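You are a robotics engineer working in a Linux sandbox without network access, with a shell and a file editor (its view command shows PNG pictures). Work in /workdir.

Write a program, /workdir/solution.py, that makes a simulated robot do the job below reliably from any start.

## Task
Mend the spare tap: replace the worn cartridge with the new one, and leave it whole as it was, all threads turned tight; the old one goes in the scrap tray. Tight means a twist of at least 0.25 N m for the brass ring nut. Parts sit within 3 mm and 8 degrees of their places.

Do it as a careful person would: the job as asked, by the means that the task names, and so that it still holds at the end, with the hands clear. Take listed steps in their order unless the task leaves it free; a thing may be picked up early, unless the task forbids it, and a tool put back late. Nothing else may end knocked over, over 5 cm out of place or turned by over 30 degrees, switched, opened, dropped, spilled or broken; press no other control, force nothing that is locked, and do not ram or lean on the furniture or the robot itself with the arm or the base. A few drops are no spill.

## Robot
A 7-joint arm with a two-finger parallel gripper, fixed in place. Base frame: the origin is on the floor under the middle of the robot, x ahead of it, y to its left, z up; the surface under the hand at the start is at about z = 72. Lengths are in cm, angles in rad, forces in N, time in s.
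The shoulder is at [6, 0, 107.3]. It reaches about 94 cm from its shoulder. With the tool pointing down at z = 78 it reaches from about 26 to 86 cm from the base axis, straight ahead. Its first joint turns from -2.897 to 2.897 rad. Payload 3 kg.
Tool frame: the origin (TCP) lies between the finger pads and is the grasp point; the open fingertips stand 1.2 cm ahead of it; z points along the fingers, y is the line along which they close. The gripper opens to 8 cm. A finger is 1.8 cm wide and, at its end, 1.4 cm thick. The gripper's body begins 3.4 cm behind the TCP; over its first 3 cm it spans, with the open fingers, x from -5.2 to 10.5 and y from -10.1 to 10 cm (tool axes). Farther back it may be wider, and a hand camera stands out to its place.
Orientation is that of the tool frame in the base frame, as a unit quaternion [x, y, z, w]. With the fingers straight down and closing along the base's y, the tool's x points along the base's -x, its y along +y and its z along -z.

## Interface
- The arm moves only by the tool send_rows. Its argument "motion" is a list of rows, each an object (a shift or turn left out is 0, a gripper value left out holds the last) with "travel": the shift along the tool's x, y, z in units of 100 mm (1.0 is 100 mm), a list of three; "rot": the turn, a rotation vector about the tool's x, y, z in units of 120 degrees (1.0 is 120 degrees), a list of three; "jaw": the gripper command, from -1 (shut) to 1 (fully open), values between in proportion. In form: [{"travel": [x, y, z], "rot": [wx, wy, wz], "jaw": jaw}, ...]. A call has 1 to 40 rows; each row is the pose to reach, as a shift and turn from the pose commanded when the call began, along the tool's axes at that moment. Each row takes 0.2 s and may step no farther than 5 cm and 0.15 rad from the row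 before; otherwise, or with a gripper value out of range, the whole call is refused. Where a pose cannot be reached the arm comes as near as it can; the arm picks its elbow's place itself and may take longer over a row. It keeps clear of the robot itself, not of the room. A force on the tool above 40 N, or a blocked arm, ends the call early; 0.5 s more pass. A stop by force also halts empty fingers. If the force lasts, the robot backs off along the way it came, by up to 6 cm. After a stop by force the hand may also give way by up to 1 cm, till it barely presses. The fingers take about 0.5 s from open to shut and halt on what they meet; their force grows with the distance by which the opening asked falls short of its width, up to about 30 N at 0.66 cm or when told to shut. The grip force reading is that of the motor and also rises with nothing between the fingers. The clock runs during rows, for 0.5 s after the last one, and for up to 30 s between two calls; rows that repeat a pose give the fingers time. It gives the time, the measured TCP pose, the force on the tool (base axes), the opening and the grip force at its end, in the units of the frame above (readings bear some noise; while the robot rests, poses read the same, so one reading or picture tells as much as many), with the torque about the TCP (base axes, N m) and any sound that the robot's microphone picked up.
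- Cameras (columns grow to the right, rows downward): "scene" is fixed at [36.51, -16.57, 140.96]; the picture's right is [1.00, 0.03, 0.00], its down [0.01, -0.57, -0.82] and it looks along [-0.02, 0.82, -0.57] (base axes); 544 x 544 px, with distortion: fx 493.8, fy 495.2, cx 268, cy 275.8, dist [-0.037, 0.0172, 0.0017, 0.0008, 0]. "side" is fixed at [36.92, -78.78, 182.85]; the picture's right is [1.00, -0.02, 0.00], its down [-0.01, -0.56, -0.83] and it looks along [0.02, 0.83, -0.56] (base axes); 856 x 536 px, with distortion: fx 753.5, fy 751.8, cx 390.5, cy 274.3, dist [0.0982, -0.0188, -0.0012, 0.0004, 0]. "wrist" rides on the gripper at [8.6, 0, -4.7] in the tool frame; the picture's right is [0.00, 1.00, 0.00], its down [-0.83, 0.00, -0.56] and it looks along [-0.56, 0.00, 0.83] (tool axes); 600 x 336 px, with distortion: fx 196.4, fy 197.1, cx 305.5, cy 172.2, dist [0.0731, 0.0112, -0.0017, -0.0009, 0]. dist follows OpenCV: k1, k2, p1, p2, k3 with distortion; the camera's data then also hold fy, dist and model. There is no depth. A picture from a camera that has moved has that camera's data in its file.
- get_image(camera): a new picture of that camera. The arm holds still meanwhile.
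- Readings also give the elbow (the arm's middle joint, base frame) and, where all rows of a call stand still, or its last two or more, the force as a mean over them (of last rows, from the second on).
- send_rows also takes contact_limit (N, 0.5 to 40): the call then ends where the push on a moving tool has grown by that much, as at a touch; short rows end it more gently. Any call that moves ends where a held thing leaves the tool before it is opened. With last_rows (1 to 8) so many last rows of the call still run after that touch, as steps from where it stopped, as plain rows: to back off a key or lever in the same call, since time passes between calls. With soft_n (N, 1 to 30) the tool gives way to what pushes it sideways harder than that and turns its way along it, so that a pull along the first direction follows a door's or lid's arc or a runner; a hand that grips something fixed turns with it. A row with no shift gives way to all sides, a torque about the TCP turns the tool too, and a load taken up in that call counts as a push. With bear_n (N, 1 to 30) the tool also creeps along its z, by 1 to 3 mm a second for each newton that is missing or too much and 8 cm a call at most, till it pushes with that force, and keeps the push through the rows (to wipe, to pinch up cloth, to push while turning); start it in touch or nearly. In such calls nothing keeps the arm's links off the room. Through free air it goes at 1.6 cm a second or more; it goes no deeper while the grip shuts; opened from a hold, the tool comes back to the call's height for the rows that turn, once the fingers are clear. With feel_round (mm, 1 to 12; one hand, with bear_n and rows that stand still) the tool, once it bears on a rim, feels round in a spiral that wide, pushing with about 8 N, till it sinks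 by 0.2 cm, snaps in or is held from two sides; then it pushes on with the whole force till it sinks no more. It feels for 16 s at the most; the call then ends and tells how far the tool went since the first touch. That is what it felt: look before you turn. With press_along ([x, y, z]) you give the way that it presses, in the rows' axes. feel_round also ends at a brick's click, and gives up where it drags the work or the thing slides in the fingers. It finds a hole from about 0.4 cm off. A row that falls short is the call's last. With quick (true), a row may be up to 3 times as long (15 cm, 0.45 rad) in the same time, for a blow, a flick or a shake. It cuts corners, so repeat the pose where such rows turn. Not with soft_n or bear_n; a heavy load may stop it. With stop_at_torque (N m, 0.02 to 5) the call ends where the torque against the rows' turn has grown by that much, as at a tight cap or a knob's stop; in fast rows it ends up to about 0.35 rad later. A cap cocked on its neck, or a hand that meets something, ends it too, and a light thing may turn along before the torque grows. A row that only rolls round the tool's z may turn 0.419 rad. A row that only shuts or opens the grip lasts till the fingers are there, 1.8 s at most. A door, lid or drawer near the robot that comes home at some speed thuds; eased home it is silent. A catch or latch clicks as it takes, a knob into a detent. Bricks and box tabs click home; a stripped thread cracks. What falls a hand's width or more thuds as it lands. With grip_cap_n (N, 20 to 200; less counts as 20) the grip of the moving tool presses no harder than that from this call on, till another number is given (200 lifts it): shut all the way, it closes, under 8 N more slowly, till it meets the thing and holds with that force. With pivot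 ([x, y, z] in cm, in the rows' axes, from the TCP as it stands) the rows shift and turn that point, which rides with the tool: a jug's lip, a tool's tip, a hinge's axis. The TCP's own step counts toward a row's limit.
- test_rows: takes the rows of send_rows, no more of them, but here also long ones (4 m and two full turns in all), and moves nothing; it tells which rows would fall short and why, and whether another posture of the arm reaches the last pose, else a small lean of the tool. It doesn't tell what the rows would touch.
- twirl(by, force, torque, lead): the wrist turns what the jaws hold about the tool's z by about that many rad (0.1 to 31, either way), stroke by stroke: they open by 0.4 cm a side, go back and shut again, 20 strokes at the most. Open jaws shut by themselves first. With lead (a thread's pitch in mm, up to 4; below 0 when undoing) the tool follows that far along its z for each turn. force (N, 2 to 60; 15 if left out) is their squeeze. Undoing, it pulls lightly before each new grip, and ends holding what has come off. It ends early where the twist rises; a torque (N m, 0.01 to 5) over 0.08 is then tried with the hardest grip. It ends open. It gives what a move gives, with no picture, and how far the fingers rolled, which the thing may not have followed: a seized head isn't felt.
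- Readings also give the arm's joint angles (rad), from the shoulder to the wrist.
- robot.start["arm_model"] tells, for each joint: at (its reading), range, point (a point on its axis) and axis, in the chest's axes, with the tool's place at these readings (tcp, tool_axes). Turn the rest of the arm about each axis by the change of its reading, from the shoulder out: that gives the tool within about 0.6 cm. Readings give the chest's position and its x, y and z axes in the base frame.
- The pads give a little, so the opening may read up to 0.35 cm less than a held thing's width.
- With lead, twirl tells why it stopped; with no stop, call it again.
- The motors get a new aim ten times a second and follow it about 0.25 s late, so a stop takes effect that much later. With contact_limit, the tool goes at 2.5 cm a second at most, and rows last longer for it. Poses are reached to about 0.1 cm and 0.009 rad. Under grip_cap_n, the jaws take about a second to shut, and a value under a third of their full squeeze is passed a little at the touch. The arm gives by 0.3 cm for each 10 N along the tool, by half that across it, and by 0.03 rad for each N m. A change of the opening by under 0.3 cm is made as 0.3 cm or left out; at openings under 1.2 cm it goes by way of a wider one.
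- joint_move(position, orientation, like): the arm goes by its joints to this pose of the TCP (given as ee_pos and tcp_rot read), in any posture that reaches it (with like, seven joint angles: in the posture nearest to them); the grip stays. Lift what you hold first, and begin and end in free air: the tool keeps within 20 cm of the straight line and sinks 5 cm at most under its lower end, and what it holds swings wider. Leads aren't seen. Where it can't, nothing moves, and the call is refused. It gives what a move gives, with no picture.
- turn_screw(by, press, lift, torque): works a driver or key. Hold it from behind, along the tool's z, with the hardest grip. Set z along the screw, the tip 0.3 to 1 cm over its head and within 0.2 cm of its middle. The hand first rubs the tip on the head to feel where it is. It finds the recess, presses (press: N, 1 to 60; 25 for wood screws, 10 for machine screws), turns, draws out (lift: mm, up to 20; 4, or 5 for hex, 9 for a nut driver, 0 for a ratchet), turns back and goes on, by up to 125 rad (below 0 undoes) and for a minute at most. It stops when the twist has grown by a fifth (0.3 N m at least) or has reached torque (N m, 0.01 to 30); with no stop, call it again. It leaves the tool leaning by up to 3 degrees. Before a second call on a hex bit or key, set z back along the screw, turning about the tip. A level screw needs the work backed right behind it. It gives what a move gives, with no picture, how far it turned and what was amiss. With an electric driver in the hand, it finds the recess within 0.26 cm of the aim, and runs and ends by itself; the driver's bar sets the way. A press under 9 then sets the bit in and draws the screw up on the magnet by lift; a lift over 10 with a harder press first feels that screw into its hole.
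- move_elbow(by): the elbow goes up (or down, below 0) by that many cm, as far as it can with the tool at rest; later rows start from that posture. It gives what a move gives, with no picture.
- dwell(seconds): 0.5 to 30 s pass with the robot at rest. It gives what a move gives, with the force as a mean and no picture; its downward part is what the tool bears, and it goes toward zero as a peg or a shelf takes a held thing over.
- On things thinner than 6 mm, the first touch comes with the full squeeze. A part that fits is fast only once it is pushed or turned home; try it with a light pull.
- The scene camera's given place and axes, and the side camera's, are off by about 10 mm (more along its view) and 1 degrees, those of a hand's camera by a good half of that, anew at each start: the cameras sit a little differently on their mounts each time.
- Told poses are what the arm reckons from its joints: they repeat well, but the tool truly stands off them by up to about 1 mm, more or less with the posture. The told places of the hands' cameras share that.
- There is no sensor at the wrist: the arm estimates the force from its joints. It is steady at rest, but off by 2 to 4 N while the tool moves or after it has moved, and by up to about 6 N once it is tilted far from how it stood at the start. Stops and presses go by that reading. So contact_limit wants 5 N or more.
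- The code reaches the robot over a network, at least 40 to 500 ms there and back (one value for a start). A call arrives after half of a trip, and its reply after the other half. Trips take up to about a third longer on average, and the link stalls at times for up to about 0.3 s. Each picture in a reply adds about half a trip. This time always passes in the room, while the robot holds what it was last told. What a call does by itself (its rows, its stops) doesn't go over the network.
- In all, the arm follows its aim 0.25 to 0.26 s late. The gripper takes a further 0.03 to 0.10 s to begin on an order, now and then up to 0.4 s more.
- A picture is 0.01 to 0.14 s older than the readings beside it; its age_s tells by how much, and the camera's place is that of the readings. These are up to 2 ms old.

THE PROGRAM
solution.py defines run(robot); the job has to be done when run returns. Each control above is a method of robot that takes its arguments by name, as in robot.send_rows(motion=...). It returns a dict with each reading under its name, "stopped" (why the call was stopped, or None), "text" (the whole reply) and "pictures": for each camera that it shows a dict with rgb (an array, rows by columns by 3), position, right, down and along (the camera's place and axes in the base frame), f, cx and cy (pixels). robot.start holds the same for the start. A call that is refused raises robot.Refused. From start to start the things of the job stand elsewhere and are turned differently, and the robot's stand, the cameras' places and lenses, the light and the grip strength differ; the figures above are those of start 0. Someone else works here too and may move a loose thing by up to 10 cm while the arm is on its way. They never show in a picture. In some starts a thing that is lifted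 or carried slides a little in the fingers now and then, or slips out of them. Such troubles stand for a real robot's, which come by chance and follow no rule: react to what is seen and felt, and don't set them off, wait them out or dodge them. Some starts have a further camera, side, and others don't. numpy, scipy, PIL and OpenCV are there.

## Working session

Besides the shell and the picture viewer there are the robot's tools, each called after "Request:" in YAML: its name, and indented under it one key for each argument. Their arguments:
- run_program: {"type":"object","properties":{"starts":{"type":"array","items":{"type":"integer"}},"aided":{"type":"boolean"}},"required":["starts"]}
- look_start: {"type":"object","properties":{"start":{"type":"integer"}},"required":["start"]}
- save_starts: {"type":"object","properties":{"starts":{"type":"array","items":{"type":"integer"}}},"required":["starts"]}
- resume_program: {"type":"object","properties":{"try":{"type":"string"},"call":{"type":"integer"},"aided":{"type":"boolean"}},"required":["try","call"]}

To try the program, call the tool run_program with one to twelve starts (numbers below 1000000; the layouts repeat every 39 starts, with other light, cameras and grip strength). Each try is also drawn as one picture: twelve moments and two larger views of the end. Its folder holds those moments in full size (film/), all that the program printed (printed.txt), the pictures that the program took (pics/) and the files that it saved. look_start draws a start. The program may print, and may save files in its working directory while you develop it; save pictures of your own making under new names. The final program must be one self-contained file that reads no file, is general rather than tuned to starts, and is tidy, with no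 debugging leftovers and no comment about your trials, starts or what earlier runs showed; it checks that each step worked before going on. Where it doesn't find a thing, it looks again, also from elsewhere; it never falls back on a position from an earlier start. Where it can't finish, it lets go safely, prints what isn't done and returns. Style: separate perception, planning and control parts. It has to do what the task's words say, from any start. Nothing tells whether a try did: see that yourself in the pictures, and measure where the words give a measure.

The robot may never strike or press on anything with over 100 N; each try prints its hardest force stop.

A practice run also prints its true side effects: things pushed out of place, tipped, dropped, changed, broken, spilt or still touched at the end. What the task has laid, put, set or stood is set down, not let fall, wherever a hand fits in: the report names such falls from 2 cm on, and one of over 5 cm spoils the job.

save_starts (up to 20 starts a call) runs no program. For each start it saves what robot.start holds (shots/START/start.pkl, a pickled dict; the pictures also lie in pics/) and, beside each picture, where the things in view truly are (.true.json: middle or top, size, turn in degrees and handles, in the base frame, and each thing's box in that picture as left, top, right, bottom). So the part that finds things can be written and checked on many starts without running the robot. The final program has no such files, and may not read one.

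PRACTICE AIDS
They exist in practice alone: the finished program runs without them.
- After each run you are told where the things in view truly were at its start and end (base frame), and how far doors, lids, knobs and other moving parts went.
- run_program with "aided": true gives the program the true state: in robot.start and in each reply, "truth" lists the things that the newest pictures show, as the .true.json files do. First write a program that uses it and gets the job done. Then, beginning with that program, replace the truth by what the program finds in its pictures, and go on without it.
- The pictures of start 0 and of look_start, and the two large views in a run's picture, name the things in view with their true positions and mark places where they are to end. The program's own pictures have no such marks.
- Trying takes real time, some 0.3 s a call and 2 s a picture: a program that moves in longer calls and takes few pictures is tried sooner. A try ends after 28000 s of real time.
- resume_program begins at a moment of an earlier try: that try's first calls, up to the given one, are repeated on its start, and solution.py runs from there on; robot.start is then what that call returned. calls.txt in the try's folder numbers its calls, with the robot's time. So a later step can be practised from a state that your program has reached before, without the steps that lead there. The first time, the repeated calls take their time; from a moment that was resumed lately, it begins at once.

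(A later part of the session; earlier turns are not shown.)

```bash
cd /workdir; wc -l src/*.py; cat dev/build.sh dev/sm.sh dev/lg.sh; cat dev/proxy.py; cat dev/drop.py; cat dev/ed.py
```

```text
   91 src/s0_head.py
  216 src/s1_shapes.py
  143 src/s2_see.py
  221 src/s3_parts.py
  302 src/s4_plan.py
  252 src/s5_control.py
  261 src/s6_job.py
 1486 total
#!/bin/bash
# build.sh [extra dev files]
cd /workdir; cat src/s*.py > solution.py; for f in "$@"; do cat dev/$f >> solution.py; done
#!/bin/bash
# summary of unusual events in runs
for r in "$@"; do echo "=== $r  $(grep -c Done $r/printed.txt) done; $(grep -v Done $r/printed.txt | head -3 | cut -c1-150)"; /workdir/dev/lg.sh $r/log.txt | grep -E 'LOST|DROP|## locate|left the tool|False [0-9]|Traceback|Error|out of reach|stops so far|^ [0-9]+ t[0-9]+ insert<' | grep -v 'install LOST\|set_aside LOST\|scrap LOST' | cut -c1-150; done
#!/bin/bash
# compact log: lg.sh file
grep -v ' pic ' "$1" | sed -E 's/ +/ /g; s/stopped in row/stop/; s/the force on the tool changed.*/force/; s/\[ /[/g; s/<see_through//; s/new cartridge/new/; s/worn cartridge/worn/' | cut -c1-170


# ---- development recorder ----
import pickle, traceback, time as _time, builtins, sys
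np.set_printoptions(precision=2, suppress=True, linewidth=200)
_log = open('log.txt', 'w')
def log(*a): builtins.print(*a, file=_log, flush=True)
NAMES = {LEVER: 'chrome lever', DOME: 'chrome dome', NUT: 'brass ring nut', WORN: 'worn cartridge', NEW: 'new cartridge'}
MID = {LEVER: [4.05, 0, 2.15], DOME: [0, 0, 1.3], NUT: [0, 0, .95], WORN: [0.1, 0, 3.45], NEW: [0.1, 0, 3.45]}
class Proxy:
    def __init__(s, robot):
        s.robot, s.start, s.Refused, s.truth, s.n, s.k, s.job = robot, robot.start, robot.Refused, {}, 0, 0, None
        s.last = robot.start; s.see(robot.start)
    def see(s, rep):
        t = rep.get('truth') or []
        for th in (t['things'] if isinstance(t, dict) else t): s.truth['floor' if 'top' in th else th['name']] = th
    def __getattr__(s, name):
        def call(**kw):
            who = '<'.join([f.name for f in traceback.extract_stack()[::-1] if f.name not in ('call', 'send', 'follow', 'picture', 'view', '<listcomp>', 'wrapped', 'view_from')][:3])
            s.k += 1; rep = getattr(s.robot, name)(**kw); s.see(rep)
            if name == 'get_image':
                pc = rep['pictures'][kw['camera']]; f = 'p%03d_%s' % (s.n, who.split('<')[0]); s.n += 1
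                open(f + '.png', 'wb').write(cv2.imencode('.png', pc['rgb'][..., ::-1])[1].tobytes())
                a = s.job.arm
                pickle.dump({'pic': {k: v for k, v in pc.items() if k != 'rgb'}, 'ee': a.pose.p, 'R': a.pose.R, 'w': a.opening, 'truth': dict(s.truth)}, open(f + '.pkl', 'wb'))
                log('%3d     pic' % s.k, f)
            elif name == 'test_rows': log('%3d     test' % s.k, rep['text'].split('(')[0][:24], rep['text'].partition('(')[2][:50])
            else:
                P = Pose(np.array(rep['ee_pos'], float), Rotation.from_quat(rep['tcp_rot']).as_matrix()); q7 = np.degrees(rep['joint angles'][6]); st = stance_of(P, q7)
                sc = s.job.scene; loc = sc.bench.tap.local(P.p) + [0, 0, 73] if sc else P.p
                extra = [t for t in rep['text'].split('\n')[7:] if not t.startswith(('joint', 'elbow', 'chest', 'stopped', 'mean', 'grasp_f'))]
                h = ''; ld = s.job.arm.load
                if ld and NAMES[ld.part] in s.truth and 'truth' in rep:
                    t = s.truth[NAMES[ld.part]]; h = 'off%s tilt %d' % (P.local(t['centre']) - ld.grip.local(MID[ld.part]), t['tilt'])
                log('%3d t%.0f %-28s n%d %s %s q7 %.0f F%s w %.2f' % (s.k, rep['time_s'], who, len(kw.get('motion', [])), loc, np.round(st[3:]).astype(int), q7, np.round(rep['ft_force']).astype(int), rep['gripper_width']), h, 'Tz %.2f' % rep['wrist_torque'][2] if 'tighten' in who else '', (rep.get('stopped') or '')[:60], extra or '')
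            return rep
        return call
def _trace(cls, name, show):
    inner = getattr(cls, name)
    def wrapped(self, *a, **k):
        t0 = _time.process_time()
        try: out = inner(self, *a, **k)
        except Lost as e: log('      ##', name, 'LOST', e.near); raise
        log('      ##', name, show(self, out, *a), '%.1fs' % (_time.process_time() - t0)); return out
    setattr(cls, name, wrapped)
def _part(sc, part):
    P = sc.loose.get(part); t = PX.truth.get(NAMES[part])
    if P is None: return part.name + ' not loose'
    s = '%s at %s yaw %.0f tilt %.0f' % (part.name, sc.bench.tap.local(P.p), P.yaw, P.tilt)
    if t and AIDED: s += ' | err %s yaw %.0f tilt %d' % (P.world(MID[part]) - t['centre'], wrap(P.yaw - t['yaw'] + (90 if part in (NEW, WORN) else 0)) * part.keyed, t['tilt'])
    return s
def _tap(sc):
    t = PX.truth.get('spare tap'); T = sc.bench.tap; s = 'tap %s yaw %.1f' % (T.p, T.yaw)
    if t and AIDED: s += ' | err %s %.1f' % ((T.p - t['centre'] + 5.25 * heading(t['yaw']))[:2], wrap(T.yaw - t['yaw']))
    return s
_trace(Scout, 'confirm', lambda s, o, part: _part(s.scene, part))
_trace(Scout, 'locate', lambda s, o, part, *a: _part(s.scene, part) + ' rib %s' % s.scene.rib_seen)
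_trace(Scout, 'look_round', lambda s, o, part, *a: 'support %.1f area %.1f tilt %.0f' % (o[1].support, o[1].area, o[1].pose.tilt))
_trace(Scout, 'measure_tap', lambda s, o: _tap(s.scene))
_trace(Scout, 'survey', lambda s, o: '%s mount %s bare %d; %s rib %s' % (_tap(s.scene), s.mount, len(s.scene.bare), _part(s.scene, NEW), s.scene.rib_seen))
for _n in ('set_aside', 'scrap', 'install'): _trace(Job, _n, lambda s, o, part: '======== %s %s' % (part.name, o))
_fa = find_again
def find_again(*a):
    o = _fa(*a); log('      ## find_again support %.1f area %.1f moved %s' % (o.support, o.area, o.pose.p - a[3].p)); return o
_init = Job.__init__
def _job(self, robot): robot.job = self; _init(self, robot)
Job.__init__ = _job
_run = run
def run(robot):
    global PX, AIDED
    PX = Proxy(robot); AIDED = bool(PX.truth)
    try: _run(PX)
    except Exception: log(traceback.format_exc()); raise
    finally:
        for k in list(NAMES.values()) + ['spare tap']: log(PX.truth.get(k))


# ---- development: deliberate drops ----
DROP_RATE, DROP_MAX = 0.3, 3
_ga = Proxy.__getattr__
def _getattr(s, name):
    call = _ga(s, name)
    if name != 'send_rows': return call
    if 'dice' not in s.__dict__: s.dice = np.random.default_rng(int(abs(s.start['ee_pos'][0] * 1e4) + np.sum(s.start['pictures']['wrist']['rgb'][::50, ::50], dtype=int))); s.drops = 0
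    def wrapped(**kw):
        rows = kw['motion']
        if s.job.arm.load and len(rows) > 12 and len(kw) == 1 and abs(rows[-1]['travel'][0]) + abs(rows[-1]['travel'][1]) > 0.3 and s.drops < DROP_MAX and s.dice.random() < DROP_RATE:
            k = int(s.dice.integers(1, len(rows))); s.drops += 1
            log('      !!!! DROP', s.job.arm.load.part.name, 'row', k, 'of', len(rows))
            call(motion=rows[:k] + [dict(rows[k], jaw=min(s.job.arm.opening + 1.0, 8) / 4 - 1)] + [rows[k]] * 4)
            return call(motion=[{'jaw': -1}] * 3)
        return call(**kw)
    return wrapped
Proxy.__getattr__ = _getattr
def sub(f,a,b):
    f='/workdir/src/'+f; s=open(f).read(); assert s.count(a)==1,(f,s.count(a),a); open(f,'w').write(s.replace(a,b))
def cut(f,a,b,new):
    f='/workdir/src/'+f; s=open(f).read(); i=s.index(a); j=s.index(b,i) if b else len(s); open(f,'w').write(s[:i]+new+s[j:])
```

```bash
cd /workdir; cat src/s0_head.py src/s1_shapes.py
```

```text
"""Mend the spare tap: strip it, change the cartridge and build it up again.

Lengths are in cm and angles in degrees unless a name says otherwise. The file has four parts:
the shapes of the things, perception, planning and control.
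"""
from dataclasses import dataclass, replace
from itertools import islice, product

import cv2
import numpy as np
from scipy.ndimage import gaussian_filter1d, maximum_filter1d
from scipy.optimize import least_squares
from scipy.spatial.transform import Rotation

UP = np.array([0.0, 0.0, 1.0])


class Trouble(Exception):
    """A step did not work and cannot be put right."""


def unit(vector):
    return vector / (np.linalg.norm(vector, axis=-1, keepdims=True) + 1e-12)


def heading(azimuth):
    """The level direction at this azimuth."""
    return np.array([np.cos(np.radians(azimuth)), np.sin(np.radians(azimuth)), 0.0])


def azimuth_of(vector):
    return float(np.degrees(np.arctan2(vector[1], vector[0])))


def wrap(angle, period=360.0):
    return (angle + period / 2) % period - period / 2


def turn(axis, angle):
    """Rotation matrices about one axis, for one angle or many."""
    return Rotation.from_rotvec(np.multiply.outer(np.radians(angle), axis)).as_matrix()


def at_height(point, z):
    return np.array([point[0], point[1], z])


def lattice(*axes):
    return np.stack(np.meshgrid(*axes, indexing="ij"), -1).reshape(-1, len(axes))


def span(half, step):
    count = int(round(half / step))
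    return step * np.arange(-count, count + 1)


@dataclass
class Pose:
    """A frame: its origin and its axes (as columns)."""

    p: np.ndarray
    R: np.ndarray

    def __matmul__(self, other):
        return Pose(self.p + self.R @ other.p, self.R @ other.R)

    def inverse(self):
        return Pose(-self.R.T @ self.p, self.R.T)

    def world(self, points):
        return np.asarray(points, float) @ self.R.T + self.p

    def local(self, points):
        return (np.asarray(points, float) - self.p) @ self.R

    def shifted(self, by):
        return Pose(self.p + by, self.R)

    @property
    def yaw(self):
        return azimuth_of(self.R[:, 0])

    @property
    def tilt(self):
        return float(np.degrees(np.arccos(np.clip(self.R[2, 2], -1, 1))))


def standing(point, yaw):
    return Pose(np.asarray(point, float), turn(UP, yaw))


# ----------------------------------------------------------------------------------------------
# Shapes
# ----------------------------------------------------------------------------------------------

TABLE_Z = 72.0


@dataclass
class Slab:
    """A flat box with rounded edges; its frame lies in the middle of its underside."""

    length: float
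    width: float
    height: float
    corner: float
    top_round: float
    foot_round: float

    def inset(self, local):
        """How far points lie inside the plan of the slab; negative outside."""
        return (np.array([self.length, self.width]) / 2 - np.abs(local[..., :2])).min(-1)

    def corners(self):
        return lattice([-0.5, 0.5], [-0.5, 0.5], [0.0, 1.0]) * [self.length, self.width, self.height]

    def outline(self, eye, count):
        """Points of the outline seen from `eye`, with their directions along and across it."""
        half = np.array([self.length, self.width, 0.0]) / 2
        out = np.repeat([[0.0, -1, 0], [1, 0, 0], [0, 1, 0], [-1, 0, 0]], count, 0)
        along = np.cross(UP, out)
        share = np.tile((np.arange(count) + 0.5) * 2 / count - 1, 4)[:, None]
        points = out * half + along * (half - self.corner) * share
        near = ((eye - points) * out).sum(1) > 0
        radius = np.where(near, self.foot_round, self.top_round)[:, None]
        points = points - radius * out
        points[:, 2] = np.where(near, self.foot_round, self.height - self.top_round)
        across = unit(np.cross(along, points - eye))
        across *= np.sign((across * out).sum(1))[:, None]
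        return points + radius * across, along, across


MAT = Slab(52.0, 24.0, 1.0, 2.5, 0.29, 0.12)
BLOCK = Slab(17.0, 12.0, 4.6, 0.7, 0.65, 0.56)
TRAY = Slab(11.0, 10.0, 2.2, 1.5, 0.1, 0.3)
MAT_Z = TABLE_Z + MAT.height
BLOCK_TOP_Z = MAT_Z + 4.5
TRAY_FLOOR_Z = MAT_Z + 0.4
TRAY_WALL = 0.6
TAP_ON_BLOCK = np.array([-2.0, 0.0, 0.0])
TRAY_ON_MAT = np.array([19.5, -6.0, MAT.height])


def drum(points, radius, low, high, rounding=0.0):
    """Signed distance from an upright cylinder with a rounded top edge."""
    out = np.hypot(points[..., 0], points[..., 1]) - radius + rounding
    over = points[..., 2] - high + rounding
    shell = np.hypot(np.maximum(out, 0), np.maximum(over, 0)) + np.minimum(np.maximum(out, over), 0)
    return np.maximum(shell - rounding, low - points[..., 2])


def brick(points, centre, half):
    return (np.abs(points - centre) - half).max(-1)


def lever_solids(points):
    """The lever has its blade towards x."""
    cap = np.linalg.norm(points - [0, 0, -0.45], axis=-1) - 3.95
    side = drum(points, 2.2, 0, 9) + 0.2 * np.clip(points[..., 2] - 1.95, 0, 1) ** 2
    hub = np.maximum(np.maximum(side, cap), -drum(points, 1.3, -1, 1.0))
    flat = (points - [1.8, 0, 2.7]) @ turn([0, -1, 0], 9.5)
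    blade = np.maximum(drum(flat - np.clip(flat * [1, 0, 0], 0, 7.4), 1.15, -0.6, 0), -flat[..., 0])
    return {"chrome": np.minimum(hub, blade)}


def dome_solids(points):
    hollow = np.minimum(drum(points, 2.5, -1, 2.1), drum(points, 1.3, -1, 9))
    return {"chrome": np.maximum(drum(points, 2.75, 0, 2.55, 0.6), -hollow)}


def nut_solids(points):
    hollow = np.minimum(drum(points, 2.0, -1, 1.5), drum(points, 1.3, -1, 9))
    return {"brass": np.maximum(drum(points, 2.42, 0, 1.9), -hollow)}


def cartridge_solids(colour):
    """A cartridge has its rib towards x."""
    def solids(points):
        body = np.minimum(drum(points, 1.75, 0, 3.6), drum(points, 1.2, 0, 5.0))
        stem, rib = brick(points, [0, 0, 5.9], [0.45, 0.45, 1.0]), brick(points, [1.7, 0, 1.6], [0.25, 0.2, 1.5])
        return {colour: body, "white": np.minimum(stem, rib)}
    return solids


class Skin:
    """Points spread evenly over a part, with their normals, materials and lines of sight."""

    SIGHTS = unit(lattice(*[np.linspace(-1, 1, 8)] * 3))

    def __init__(self, solids, spacing):
        def distance(points):
            return np.min(list(solids(points).values()), 0)

        def slope(points):
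            return unit(np.stack([distance(points + d) - distance(points - d) for d in 0.01 * np.eye(3)], -1))

        askew = turn(unit(np.array([1.0, 2.0, 3.0])), 50)
        cells = lattice(*[span(12, 3 * spacing)] * 3) @ askew
        cells = cells[np.abs(distance(cells)) < 3 * spacing]
        grid = (cells[:, None] + lattice(*[span(spacing, spacing)] * 3) @ askew).reshape(-1, 3)
        points = grid[np.abs(distance(grid)) < spacing / 2]
        self.normals = slope(points)
        points = points - self.normals * distance(points)[:, None]
        on_face = np.abs(distance(points)) < 0.01
        self.points, self.normals = points[on_face], self.normals[on_face]
        self.materials = list(solids(self.points))
        self.material = np.argmin(list(solids(self.points).values()), 0)
        self.weight = spacing ** 2 * np.where(np.array(self.materials)[self.material] == "white", 3.0, 1.0)
        self.open = self.normals @ self.SIGHTS.T > -0.2
        for length in (0.5, 0.9, 1.4, 2.0, 2.7, 3.5, 4.5):
            self.open &= distance((self.points + 0.1 * self.normals)[:, None] + length * self.SIGHTS) > 0
        self.inner = (self.normals[:, :2] * self.points[:, :2]).sum(1) < -1.5

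    def clear(self, directions):
        """Whether the part itself leaves each point in sight from its direction."""
        cube = directions / np.abs(directions).max(-1, keepdims=True)
        cell = np.rint((cube + 1) * 3.5).astype(int) @ [64, 8, 1]
        return self.open[np.arange(len(self.points)), cell]


@dataclass(eq=False)
class Part:
    """A part of the tap; its frame lies in the middle of its foot.

    `middle` is the height of its bulk, `seat` that of its foot over the tap's when it is home,
    and `key` the azimuth that it must have on the tap, if any. `hold` is the height and width at
    which the fingers take it for fitting, from one of its `sides`; `other_holds` serve to move it
    and are given as x, height and width.
    Let go, it rights itself from a tilt of up to `steady`.
    """

    name: str
    solids: object
    middle: float
    seat: float
    key: object
    hold: tuple
    sides: range
    other_holds: tuple
    steady: float

    def __post_init__(self):
        self.coarse, self.fine = Skin(self.solids, 0.6), Skin(self.solids, 0.22)
        self.centre = self.middle * UP
        self.radius = np.linalg.norm(self.fine.points - self.centre, axis=1).max()
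        self.keyed = self.key is not None


CARTRIDGE = dict(middle=2.2, seat=9.2, key=-90.0, hold=(6.35, 0.9), sides=range(0, 360, 90),
                 other_holds=((0, 2.4, 3.5), (0, 5.2, 2.4)), steady=12.0)
WORN = Part("worn cartridge", cartridge_solids("brown"), **CARTRIDGE)
NEW = Part("new cartridge", cartridge_solids("blue"), **CARTRIDGE)
NUT = Part("ring nut", nut_solids, middle=0.95, seat=11.3, key=None, hold=(1.7, 4.9), sides=range(0, 360, 15),
           other_holds=((0, 1.6, 4.9), (0, 0.95, 4.9), (0, 0.25, 4.9)), steady=35.0)
DOME = Part("dome", dome_solids, middle=1.3, seat=11.2, key=None, hold=(1.85, 5.5), sides=range(0, 360, 15),
            other_holds=((0, 1.7, 5.5), (0, 0.85, 5.5)), steady=35.0)
LEVER = Part("lever", lever_solids, middle=2.0, seat=13.85, key=0.0, hold=(1.75, 4.4), sides=range(0, 360, 180),
             other_holds=((0, 1.75, 4.4), (0, 0.8, 4.4), (4.0, 2.8, 2.3)), steady=25.0)


def block_of(low, high, step):
    """Points that fill a box."""
    return lattice(*[np.linspace(a, b, int(np.ceil((b - a) / step)) + 1) for a, b in zip(low, high)])


def rod(start, end, radius):
    """Points that fill a level-ended rod."""
    disc = block_of([-radius, -radius, 0], [radius, radius, 0], 0.3)
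    disc = disc[np.linalg.norm(disc, axis=1) <= radius]
    return (np.linspace(start, end, 30)[:, None] + disc).reshape(-1, 3)


def shell_of(box, step):
    """Points on the faces of a box, given by its lowest and highest corner."""
    points = block_of(*box, step)
    return points[(np.isclose(points, box[0]) | np.isclose(points, box[1])).any(1)]


FINGER_BOXES = np.array([[[-0.9, 0, -1.0], [0.9, 1.4, 1.2]], [[-1.1, 0.3, -3.4], [1.1, 2.8, -1.3]]])
PALM_BOXES = np.array([[[-3.2, -10.1, -9], [3.2, 10.1, -3.4]], [[3.2, -2, -11], [10.5, 2, -3.5]],
                       [[-5.25, -6, -9], [0, 6, -4.5]]])
FINGER = np.vstack([shell_of(box, 0.5) for box in FINGER_BOXES])
PALM = np.vstack([shell_of(box, 1.0) for box in PALM_BOXES] + [shell_of([[-5.2, -5.2, -28], [5.2, 5.2, -9]], 1.8)])


def fingers(opening):
    """Points of each of the two fingers, in the tool's frame."""
    return [(FINGER + [0, opening / 2, 0]) * [1, side, 1] for side in (-1, 1)]


def hand(*openings):
    """Points of the whole hand with the fingers at each of these openings, in the tool's frame."""
    return np.vstack([PALM] + [finger for opening in openings for finger in fingers(opening)])


def gap_to_hand(points, opening):
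    """How near the points, given in the tool's frame, come to the hand."""
    folded = np.column_stack([points[:, 0], np.abs(points[:, 1]), points[:, 2]])
    boxes = np.vstack([PALM_BOXES, FINGER_BOXES + [0, opening / 2, 0]])
    return min(brick(folded, (low + high) / 2, (high - low) / 2).min() for low, high in boxes)


TAP_BODY = rod([0, 0, 4.5], [0, 0, 12.6], 2.9)
TAP_TOP = rod([0, 0, 12.6], [0, 0, 18.0], 2.9)
SPOUT = np.vstack([rod([2, 0, 8.3], [16, 0, 11.8], 1.3), rod([2, 0, 6.1], [16, 0, 8.0], 1.3)])
LEAFLET = block_of([-32, 0, 0], [34, 26, 0], 0.3)
LEAFLET = LEAFLET + [0, 13, 0] + np.outer(np.minimum(2.0 * LEAFLET[:, 1], 28), UP)
```

```bash
cd /workdir; cat src/s2_see.py src/s3_parts.py
```

```text
# ----------------------------------------------------------------------------------------------
# Perception
# ----------------------------------------------------------------------------------------------


def soft(value, width):
    return 0.5 + 0.5 * np.tanh(value / width)


def disc(size):
    return cv2.getStructuringElement(cv2.MORPH_ELLIPSE, (int(size) | 1, int(size) | 1))


def lookup(image, pixels):
    """Interpolated values of an image at pixel positions; zero outside of it."""
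    flat = pixels.reshape(-1, 2).astype(np.float32)
    padded = np.vstack([flat, np.zeros((1024 - len(flat) % 1024, 2), np.float32)])
    values = cv2.remap(image, padded.reshape(-1, 1024, 2), None, cv2.INTER_LINEAR)
    return values.reshape(len(padded), -1)[:len(flat)].reshape(pixels.shape[:-1] + image.shape[2:])


class View:
    """One picture with its camera and the points of the fingers that it shows."""

    def __init__(self, picture, mount=np.zeros(6), fingers=()):
        self.rgb, self.fingers, self.grades = picture["rgb"].astype(np.float32), list(fingers), {}
        axes = np.column_stack([picture["right"], picture["down"], picture["along"]])
        self.told = Pose(np.array(picture["position"], float), Rotation.from_matrix(axes).as_matrix())
        self.focal = np.array([picture["f"], picture.get("fy", picture["f"])])
        self.centre = np.array([picture["cx"], picture["cy"]])
        self.lens = np.array(picture.get("dist", np.zeros(5)), float)
        self.size = np.array(self.rgb.shape[1::-1])
        self.remount(mount)
        logs = np.log(cv2.GaussianBlur(self.rgb, (0, 0), 0.7) + 6)
        self.redness, self.blueness = logs[..., 0] - logs[..., 1], logs[..., 2] - logs[..., 1]
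        self.green = soft(-self.redness - self.blueness - 0.22, 0.06) * soft(0.03 - self.redness, 0.05)
        self.red = soft(self.redness - 0.45, 0.1) * soft(self.redness + self.blueness - 0.35, 0.1)

    def remount(self, mount):
        """Corrects the told place of the camera by a shift and a rotation vector (rad)."""
        self.pose = self.told @ Pose(mount[:3], Rotation.from_rotvec(mount[3:]).as_matrix())

    def project(self, points):
        local = self.pose.local(points)
        depth = np.maximum(local[..., 2], 0.01)
        x, y = np.clip(local[..., 0] / depth, -3, 3), np.clip(local[..., 1] / depth, -3, 3)
        k1, k2, p1, p2, k3 = self.lens
        square = x * x + y * y
        gain = np.maximum(1 + square * (k1 + square * (k2 + square * k3)), 0.8)
        bent = [x * gain + 2 * p1 * x * y + p2 * (square + 2 * x * x),
                y * gain + 2 * p2 * x * y + p1 * (square + 2 * y * y)]
        return np.stack(bent, -1) * self.focal + self.centre

    def shows(self, pixels, margin=0):
        return ((pixels > margin) & (pixels < self.size - 1 - margin)).all(-1)


def search_mat(views, around):
    """Rough pose of the mat, by matching its plan to the pictures laid flat on the table."""
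    steps = span(100, 1.0)
    floor = np.append(lattice(steps, steps) + around[:2], np.full((len(steps) ** 2, 1), MAT_Z), 1)
    plan = sum(lookup(np.dstack([v.green, v.red]), v.project(floor)) for v in views) / len(views)
    plan = plan.reshape(len(steps), len(steps), 2)
    reach = span(34, 1.0)
    patch = lattice(reach, reach, [0.0]).reshape(len(reach), len(reach), 3)
    best = (-np.inf, None)
    for yaw in np.arange(0, 360, 3.0):
        local = patch @ turn(UP, yaw)
        tray = soft(TRAY.inset(local - TRAY_ON_MAT), 1.0)
        green = 2.0 * soft(MAT.inset(local), 1.0) * (1 - tray) - soft(MAT.inset(local) + 4, 1.0)
        fit = cv2.matchTemplate(plan, np.dstack([green, 2.0 * tray]).astype(np.float32), cv2.TM_CCORR)
        if fit.max() > best[0]:
            cell = np.array(np.unravel_index(fit.argmax(), fit.shape)) + len(reach) // 2
            best = (fit.max(), standing(at_height(around[:2] + steps[cell], TABLE_Z), yaw))
    return best[1] if best[0] > 150 else None


def search_slab(view, slab, guess, shade, half, twist):
    """Pose near `guess` at which `shade` is high just inside a slab's outline and low outside."""
    best, fit = guess, 0.0
    for reach, step, swing in ((half, 0.8, twist), (0.9, 0.3, 3.0), (0.3, 0.1, 1.0)):
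        moves = lattice(span(reach, step), span(reach, step), span(swing, 5 * step))
        points, _, across = slab.outline(best.local(view.pose.p), 10)
        rim = np.stack([points - across * (0.2 + step / 2), points + across * (0.2 + step / 2)])
        placed = np.einsum("nij,skj->nski", turn(UP, best.yaw + moves[:, 2]), rim)
        pixels = view.project(placed + (best.p + moves * [1, 1, 0])[:, None, None])
        values, seen = lookup(shade, pixels), view.shows(pixels).all(1)
        fits = ((values[:, 0] - values[:, 1]) * seen).mean(1)
        move, fit = moves[fits.argmax()], fits.max()
        best = standing(best.p + move * [1, 1, 0], best.yaw + move[2])
    return best, fit


def trace_outline(view, slab, pose, reach):
    """Edges between green and not green near a slab's outline: which, where and their normals."""
    points, along, across = slab.outline(pose.local(view.pose.p), 40)
    pixels = view.project(pose.world(points))
    tangent = unit(view.project(pose.world(points + 0.01 * along)) - pixels)
    normal = tangent[:, ::-1] * [1, -1]
    normal *= np.sign(((view.project(pose.world(points + 0.01 * across)) - pixels) * normal).sum(1))[:, None]
    if slab is not MAT:
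        normal = -normal
    offsets = span(reach + 3, 0.5)
    line = pixels[:, None] + offsets[:, None] * normal[:, None]
    profile = np.mean([lookup(view.rgb[..., 0], line + k * tangent[:, None]) for k in (-1, 0, 1)], 0)
    slope = 2 * gaussian_filter1d(profile, 1.5, axis=1, order=1)
    green = lookup(view.green, line)
    strength = slope[:, 6:-6] * ((green[:, :-12] > 0.5) & (green[:, 12:] < 0.5))
    peak = strength.argmax(1) + 6
    before, top, after = (slope[np.arange(len(peak)), peak + k] for k in (-1, 0, 1))
    found = (strength.max(1) > 4) & (top >= before) & (top >= after) & view.shows(pixels, reach + 4)
    offset = offsets[peak] + 0.25 * (before - after) / (before - 2 * top + after - 1e-9)
    return found, (pixels + offset[:, None] * normal)[found], normal[found]


def fit_slabs(views, slabs, poses, mount, free_mount):
    """Fits the poses of slabs, and the camera's mount if it is free, to their edges in the views."""
    values = np.concatenate([mount] + [[*pose.p[:2], pose.yaw] for pose in poses])
    first = 0 if free_mount else 6

    def unpack(free):
        values[first:] = free
        for view in views:
            view.remount(values[:6])
        return [standing([x, y, pose.p[2]], yaw) for (x, y, yaw), pose in zip(values[6:].reshape(-1, 3), poses)]

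    def misfit(free):
        errors = []
        for slab, pose, traced in zip(slabs, unpack(free), edges):
            for view, (found, pixels, normals) in zip(views, traced):
                points = slab.outline(pose.local(view.pose.p), 40)[0][found]
                errors.append(((view.project(pose.world(points)) - pixels) * normals).sum(1))
        return np.concatenate(errors)

    for reach in (9, 5, 3, 2) if free_mount else (4, 2):
        edges = [[trace_outline(view, slab, pose, reach) for view in views]
                 for slab, pose in zip(slabs, unpack(values[first:]))]
        if min(sum(found.sum() for found, _, _ in traced) for traced in edges) < 25:
            return None
        result = least_squares(misfit, values[first:].copy(), loss="cauchy", f_scale=reach / 6)
        fitted = unpack(result.x)
    return (fitted, values[:6].copy()) if np.median(np.abs(result.fun)) < 0.6 else None


class Bench:
    """Where the mat, the tap's block and the tray stand."""

    def __init__(self, mat, block, tray):
        self.mat, self.block, self.tray = mat, block, tray

    @property
    def tap(self):
        return Pose(self.block.world(TAP_ON_BLOCK), self.block.R)

    def ground(self, points, margin=0.0):
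        """Height of what lies under the points, with every step widened by `margin`."""
        height = np.where(MAT.inset(self.mat.local(points)) > -margin, MAT_Z, TABLE_Z)
        in_tray = TRAY.inset(self.tray.local(points))
        height = np.where(in_tray > -margin, MAT_Z + TRAY.height, height)
        height = np.where(in_tray > TRAY_WALL + margin, TRAY_FLOOR_Z, height)
        return np.where(BLOCK.inset(self.block.local(points)) > -margin, BLOCK_TOP_Z, height)


@dataclass
class Sighting:
    """A pose fitted to views, with its mark, the area that they bear out and the area in sight."""

    pose: Pose
    mark: float
    support: float
    area: float

    @property
    def credible(self):
        return self.support > 1.5


def covered(view, solids):
    """Mask of the pixels that these convex clouds of points cover."""
    mask = np.zeros(view.redness.shape, np.uint8)
    for points in solids:
        points = points[view.pose.local(points)[:, 2] > 1.0]
        if len(points) > 2:
            cv2.fillConvexPoly(mask, cv2.convexHull(np.rint(view.project(points)).astype(np.int32)), 1)
    return cv2.dilate(mask, np.ones((3, 3))) > 0


def wood_colour(view, mat):
    """Redness and blueness of the table in front of the mat."""
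    pixels = view.project(mat.world(lattice(span(24, 2), [-14, -16, -18], [0])))
    return np.median(lookup(np.dstack([view.redness, view.blueness]), pixels[view.shows(pixels)]), 0)


def is_bare(views, wood, spot):
    """Whether some view shows nothing but table round this spot."""
    for view in views:
        pixels = view.project(spot + lattice(span(4, 1), span(4, 1), [0]))
        colours = lookup(np.dstack([view.redness, view.blueness]), pixels)
        if view.shows(pixels).all() and (np.abs(colours - wood).max(1) < 0.12).mean() > 0.95:
            return True
    return False


def grade_colours(view, wood, bench, clutter):
    """Notes in the view how well each pixel fits each material, from -1 to 1.

    Colours are taken relative to `wood`, that of the table. `clutter` lists known things that
    could be mistaken for the part.
    """
    cm = view.focal[0] / (view.pose.p[2] - TABLE_Z)
    red, blue = view.redness - wood[0], view.blueness - wood[1]
    lit = soft(view.rgb[..., 1] - 22, 8)
    grey = soft(blue - 0.1, 0.04) * soft(0.42 - blue, 0.08) * soft(red + 0.27, 0.05) * soft(0.06 - red, 0.05)
    wide = cv2.morphologyEx((grey > 0.3).astype(np.uint8), cv2.MORPH_OPEN, np.ones(disc(6 * cm).shape))
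    grey = grey * (1 - cv2.dilate(wide, disc(cm)))
    scale = soft(-red - 0.05, 0.02) * soft(red + 0.2, 0.05) * soft(0.17 - blue, 0.04)
    brown = soft(red - 0.05, 0.03) * soft(0.35 - red, 0.05) * soft(blue + 0.3, 0.05)
    brown = np.where(covered(view, [bench.block.world(BLOCK.corners())]), 0.5, brown)
    brown = cv2.medianBlur(np.maximum(brown, scale).astype(np.float32), 3)
    brown = cv2.morphologyEx(brown, cv2.MORPH_CLOSE, disc(0.7 * cm))
    grades = {"chrome": (2 * grey - 1) * lit, "white": 2 * grey * lit - 1, "brown": 2 * brown - 1,
              "brass": 2 * soft(-blue - 0.28, 0.08) - 1, "blue": 2 * soft(blue - 0.42, 0.12) - 1}
    hidden = covered(view, clutter + view.fingers)
    view.grades = {name: np.where(hidden & (name != "blue"), -0.2, grade).astype(np.float32)
                   for name, grade in grades.items()}


def agreement(skin, views, places, turns):
    """For many poses: the area of a part whose colour the views bear out, and its area in sight.

    Chrome counts only where it mirrors what is above it; elsewhere it looks like the table.
    """
    points, normals, turns = (a.astype(np.float32) for a in (skin.points, skin.normals, turns))
    world = points @ turns.transpose(0, 2, 1) + places[:, None].astype(np.float32)
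    open_upwards = turns[:, 2, 2:] < 0
    support = area = 0.0
    for view in views:
        eye = np.einsum("nij,ni->nj", turns, view.pose.p - places).astype(np.float32)
        sight = unit(eye[:, None] - points)
        facing = np.einsum("nki,ki->nk", sight, normals)
        weight = np.maximum(facing, 0) * skin.clear(sight) * skin.weight * (~skin.inner | open_upwards)
        if "chrome" in skin.materials:
            mirrored = 2 * facing * (turns[:, 2] @ normals.T) - np.einsum("nki,ni->nk", sight, turns[:, 2])
            weight = weight * soft(mirrored + 2 * skin.inner, 0.2)
        pixels = view.project(world)
        for index, name in enumerate(skin.materials):
            made_of = skin.material == index
            support = support + (weight[:, made_of] * lookup(view.grades[name], pixels[:, made_of])).sum(1)
        area = area + weight.sum(1)
    return support / len(views), area / len(views)


def settle(skin, bench, places, turns):
    """The places, raised or lowered till the part rests on what is under it."""
    world = skin.points @ turns.transpose(0, 2, 1) + places[:, None]
    return places + UP * (bench.ground(world, -0.4) - world[..., 2]).max(1)[:, None]


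def climb(rate, middles, turns, shift, twist, rounds, brood=24):
    """Improves each of some poses by trying ever smaller random changes; the best comes first."""
    dice = np.random.default_rng(0)
    each = np.arange(len(middles))
    for scale in np.geomspace(1, 0.12, rounds):
        change = dice.normal(size=(len(each), brood, 6)) * scale * np.r_[shift, np.radians(twist)]
        change *= dice.random(change.shape) < 0.6
        change[:, 0] = 0
        moved = middles[:, None] + change[..., :3]
        turned = Rotation.from_rotvec(change[..., 3:].reshape(-1, 3)).as_matrix().reshape(-1, brood, 3, 3) @ turns[:, None]
        marks = rate(moved.reshape(-1, 3), turned.reshape(-1, 3, 3)).reshape(-1, brood)
        pick = marks.argmax(1)
        middles, turns, marks = moved[each, pick], turned[each, pick], marks[each, pick]
    order = np.argsort(-marks)
    return middles[order], turns[order]


def spots(part, views, bench, around, reach, count):
    """The likeliest places for the middle of a part, from where the views show its colour."""
    steps = span(reach, 0.5)
    cells = lattice(steps, steps, [0.0]) + at_height(around, 0)
    cells[:, 2] = bench.ground(cells) + 2.2
    plan = np.mean([lookup(v.grades[part.fine.materials[0]], v.project(cells)) for v in views], 0)
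    plan = cv2.filter2D(plan.reshape(len(steps), -1), -1, disc(9) / disc(9).sum(), borderType=cv2.BORDER_CONSTANT).ravel()
    found = []
    for _ in range(count):
        found.append(cells[plan.argmax()])
        plan[np.linalg.norm(cells[:, :2] - found[-1][:2], axis=1) < 3.0] = -np.inf
    return np.array(found)


def fit_pose(part, views, bench, middles, turns, twist):
    """The resting pose that the views bear out best, starting from the given ones.

    A dome looks much the same from both ends, so it pays for surface that isn't borne out.
    """
    def places(skin, middles, turns):
        return settle(skin, bench, middles - turns @ part.centre, turns)

    def rater(skin):
        def rate(middles, turns):
            support, area = agreement(skin, views, places(skin, middles, turns), turns)
            return support - area / 3 if part is DOME else support
        return rate

    rough, exact = rater(part.coarse), rater(part.fine)
    marks = np.concatenate([rough(middles[i:i + 500], turns[i:i + 500]) for i in range(0, len(turns), 500)])
    chosen = []
    for i in np.argsort(-marks):
        apart = np.linalg.norm(middles[chosen] - middles[i], axis=1)
        apart += 4 * np.linalg.norm(turns[chosen] - turns[i], axis=(1, 2))
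        if len(chosen) < 12 and (apart > 2.5).all():
            chosen.append(i)
    middles, turns = climb(rough, middles[chosen], turns[chosen], [0.8, 0.8, 0], twist, 12)
    middles, turns = climb(exact, middles[:2], turns[:2], [0.15, 0.15, 0], np.divide(twist, 4), 8)
    place = places(part.fine, middles[:1], turns[:1])
    support, area = agreement(part.fine, views, place, turns[:1])
    return Sighting(Pose(place[0], turns[0]), exact(middles[:1], turns[:1])[0], support[0], area[0])


def find_among(part, views, bench, middles, turns, twist):
    """Fits a part, starting from every one of these middles with every one of these turns."""
    return fit_pose(part, views, bench, np.repeat(middles, len(turns), 0), np.tile(turns, (len(middles), 1, 1)), twist)


def find_upright(part, views, bench, around, reach):
    yaws = turn(UP, np.arange(0, 360, 15.0) if part.keyed else [0.0])
    return find_among(part, views, bench, spots(part, views, bench, around, reach, 4), yaws, [0, 0, 12 * part.keyed])


def find_fallen(part, views, bench, around, reach):
    leans = [(azimuth, tilt) for tilt in np.arange(0, 181, 22.5)
             for azimuth in np.linspace(0, 360, 1 + int(15 * np.sin(np.radians(tilt))), endpoint=False)]
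    rolls = np.arange(0, 360, 20.0 if part is LEVER else 60.0) if part.keyed else [0.0]
    turns = Rotation.from_euler("ZYZ", [(*lean, roll) for lean in leans for roll in rolls], degrees=True)
    return find_among(part, views, bench, spots(part, views, bench, around, reach, 3), turns.as_matrix(), [14, 14, 14])


def find_part(part, views, bench, around, reach):
    """A part in any attitude; it is taken to stand upright unless the views speak against that."""
    upright, fallen = (find(part, views, bench, around, reach) for find in (find_upright, find_fallen))
    if fallen.pose.tilt < 10 or upright.mark > fallen.mark - 0.08 * abs(fallen.mark):
        return upright
    return fallen


def find_again(part, view, bench, pose):
    """A part near the pose that it is thought to have."""
    return fit_pose(part, [view], bench, pose.world([part.centre]), pose.R[None], [0, 0, 6 * (part is LEVER)])


def find_rib(views, foot):
    """Azimuth of the pale rib on the upright blue cartridge, or None if no view shows it."""
    azimuths = np.arange(0, 360, 2.0)
    out = turn(UP, azimuths)[:, :, 0]
    points = foot + 1.9 * out[:, None] + np.outer(np.linspace(0.7, 2.9, 8), UP)
    pale = weight = 0.0
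    for view in views:
        pixels = view.project(points)
        colour = lookup(view.rgb, pixels)
        bright = np.log(colour[..., 0] + 6).mean(1)
        facing = np.maximum(out @ unit(view.pose.p - foot - 2 * UP) - 0.1, 0) * view.shows(pixels).all(1)
        pale = pale + facing * (bright - np.maximum(np.roll(bright, 10), np.roll(bright, -10)))
        weight = weight + facing
    pale = gaussian_filter1d(pale / (weight + 0.05), 1.5, mode="wrap")
    return azimuths[pale.argmax()] if pale.max() > 0.33 else None
```

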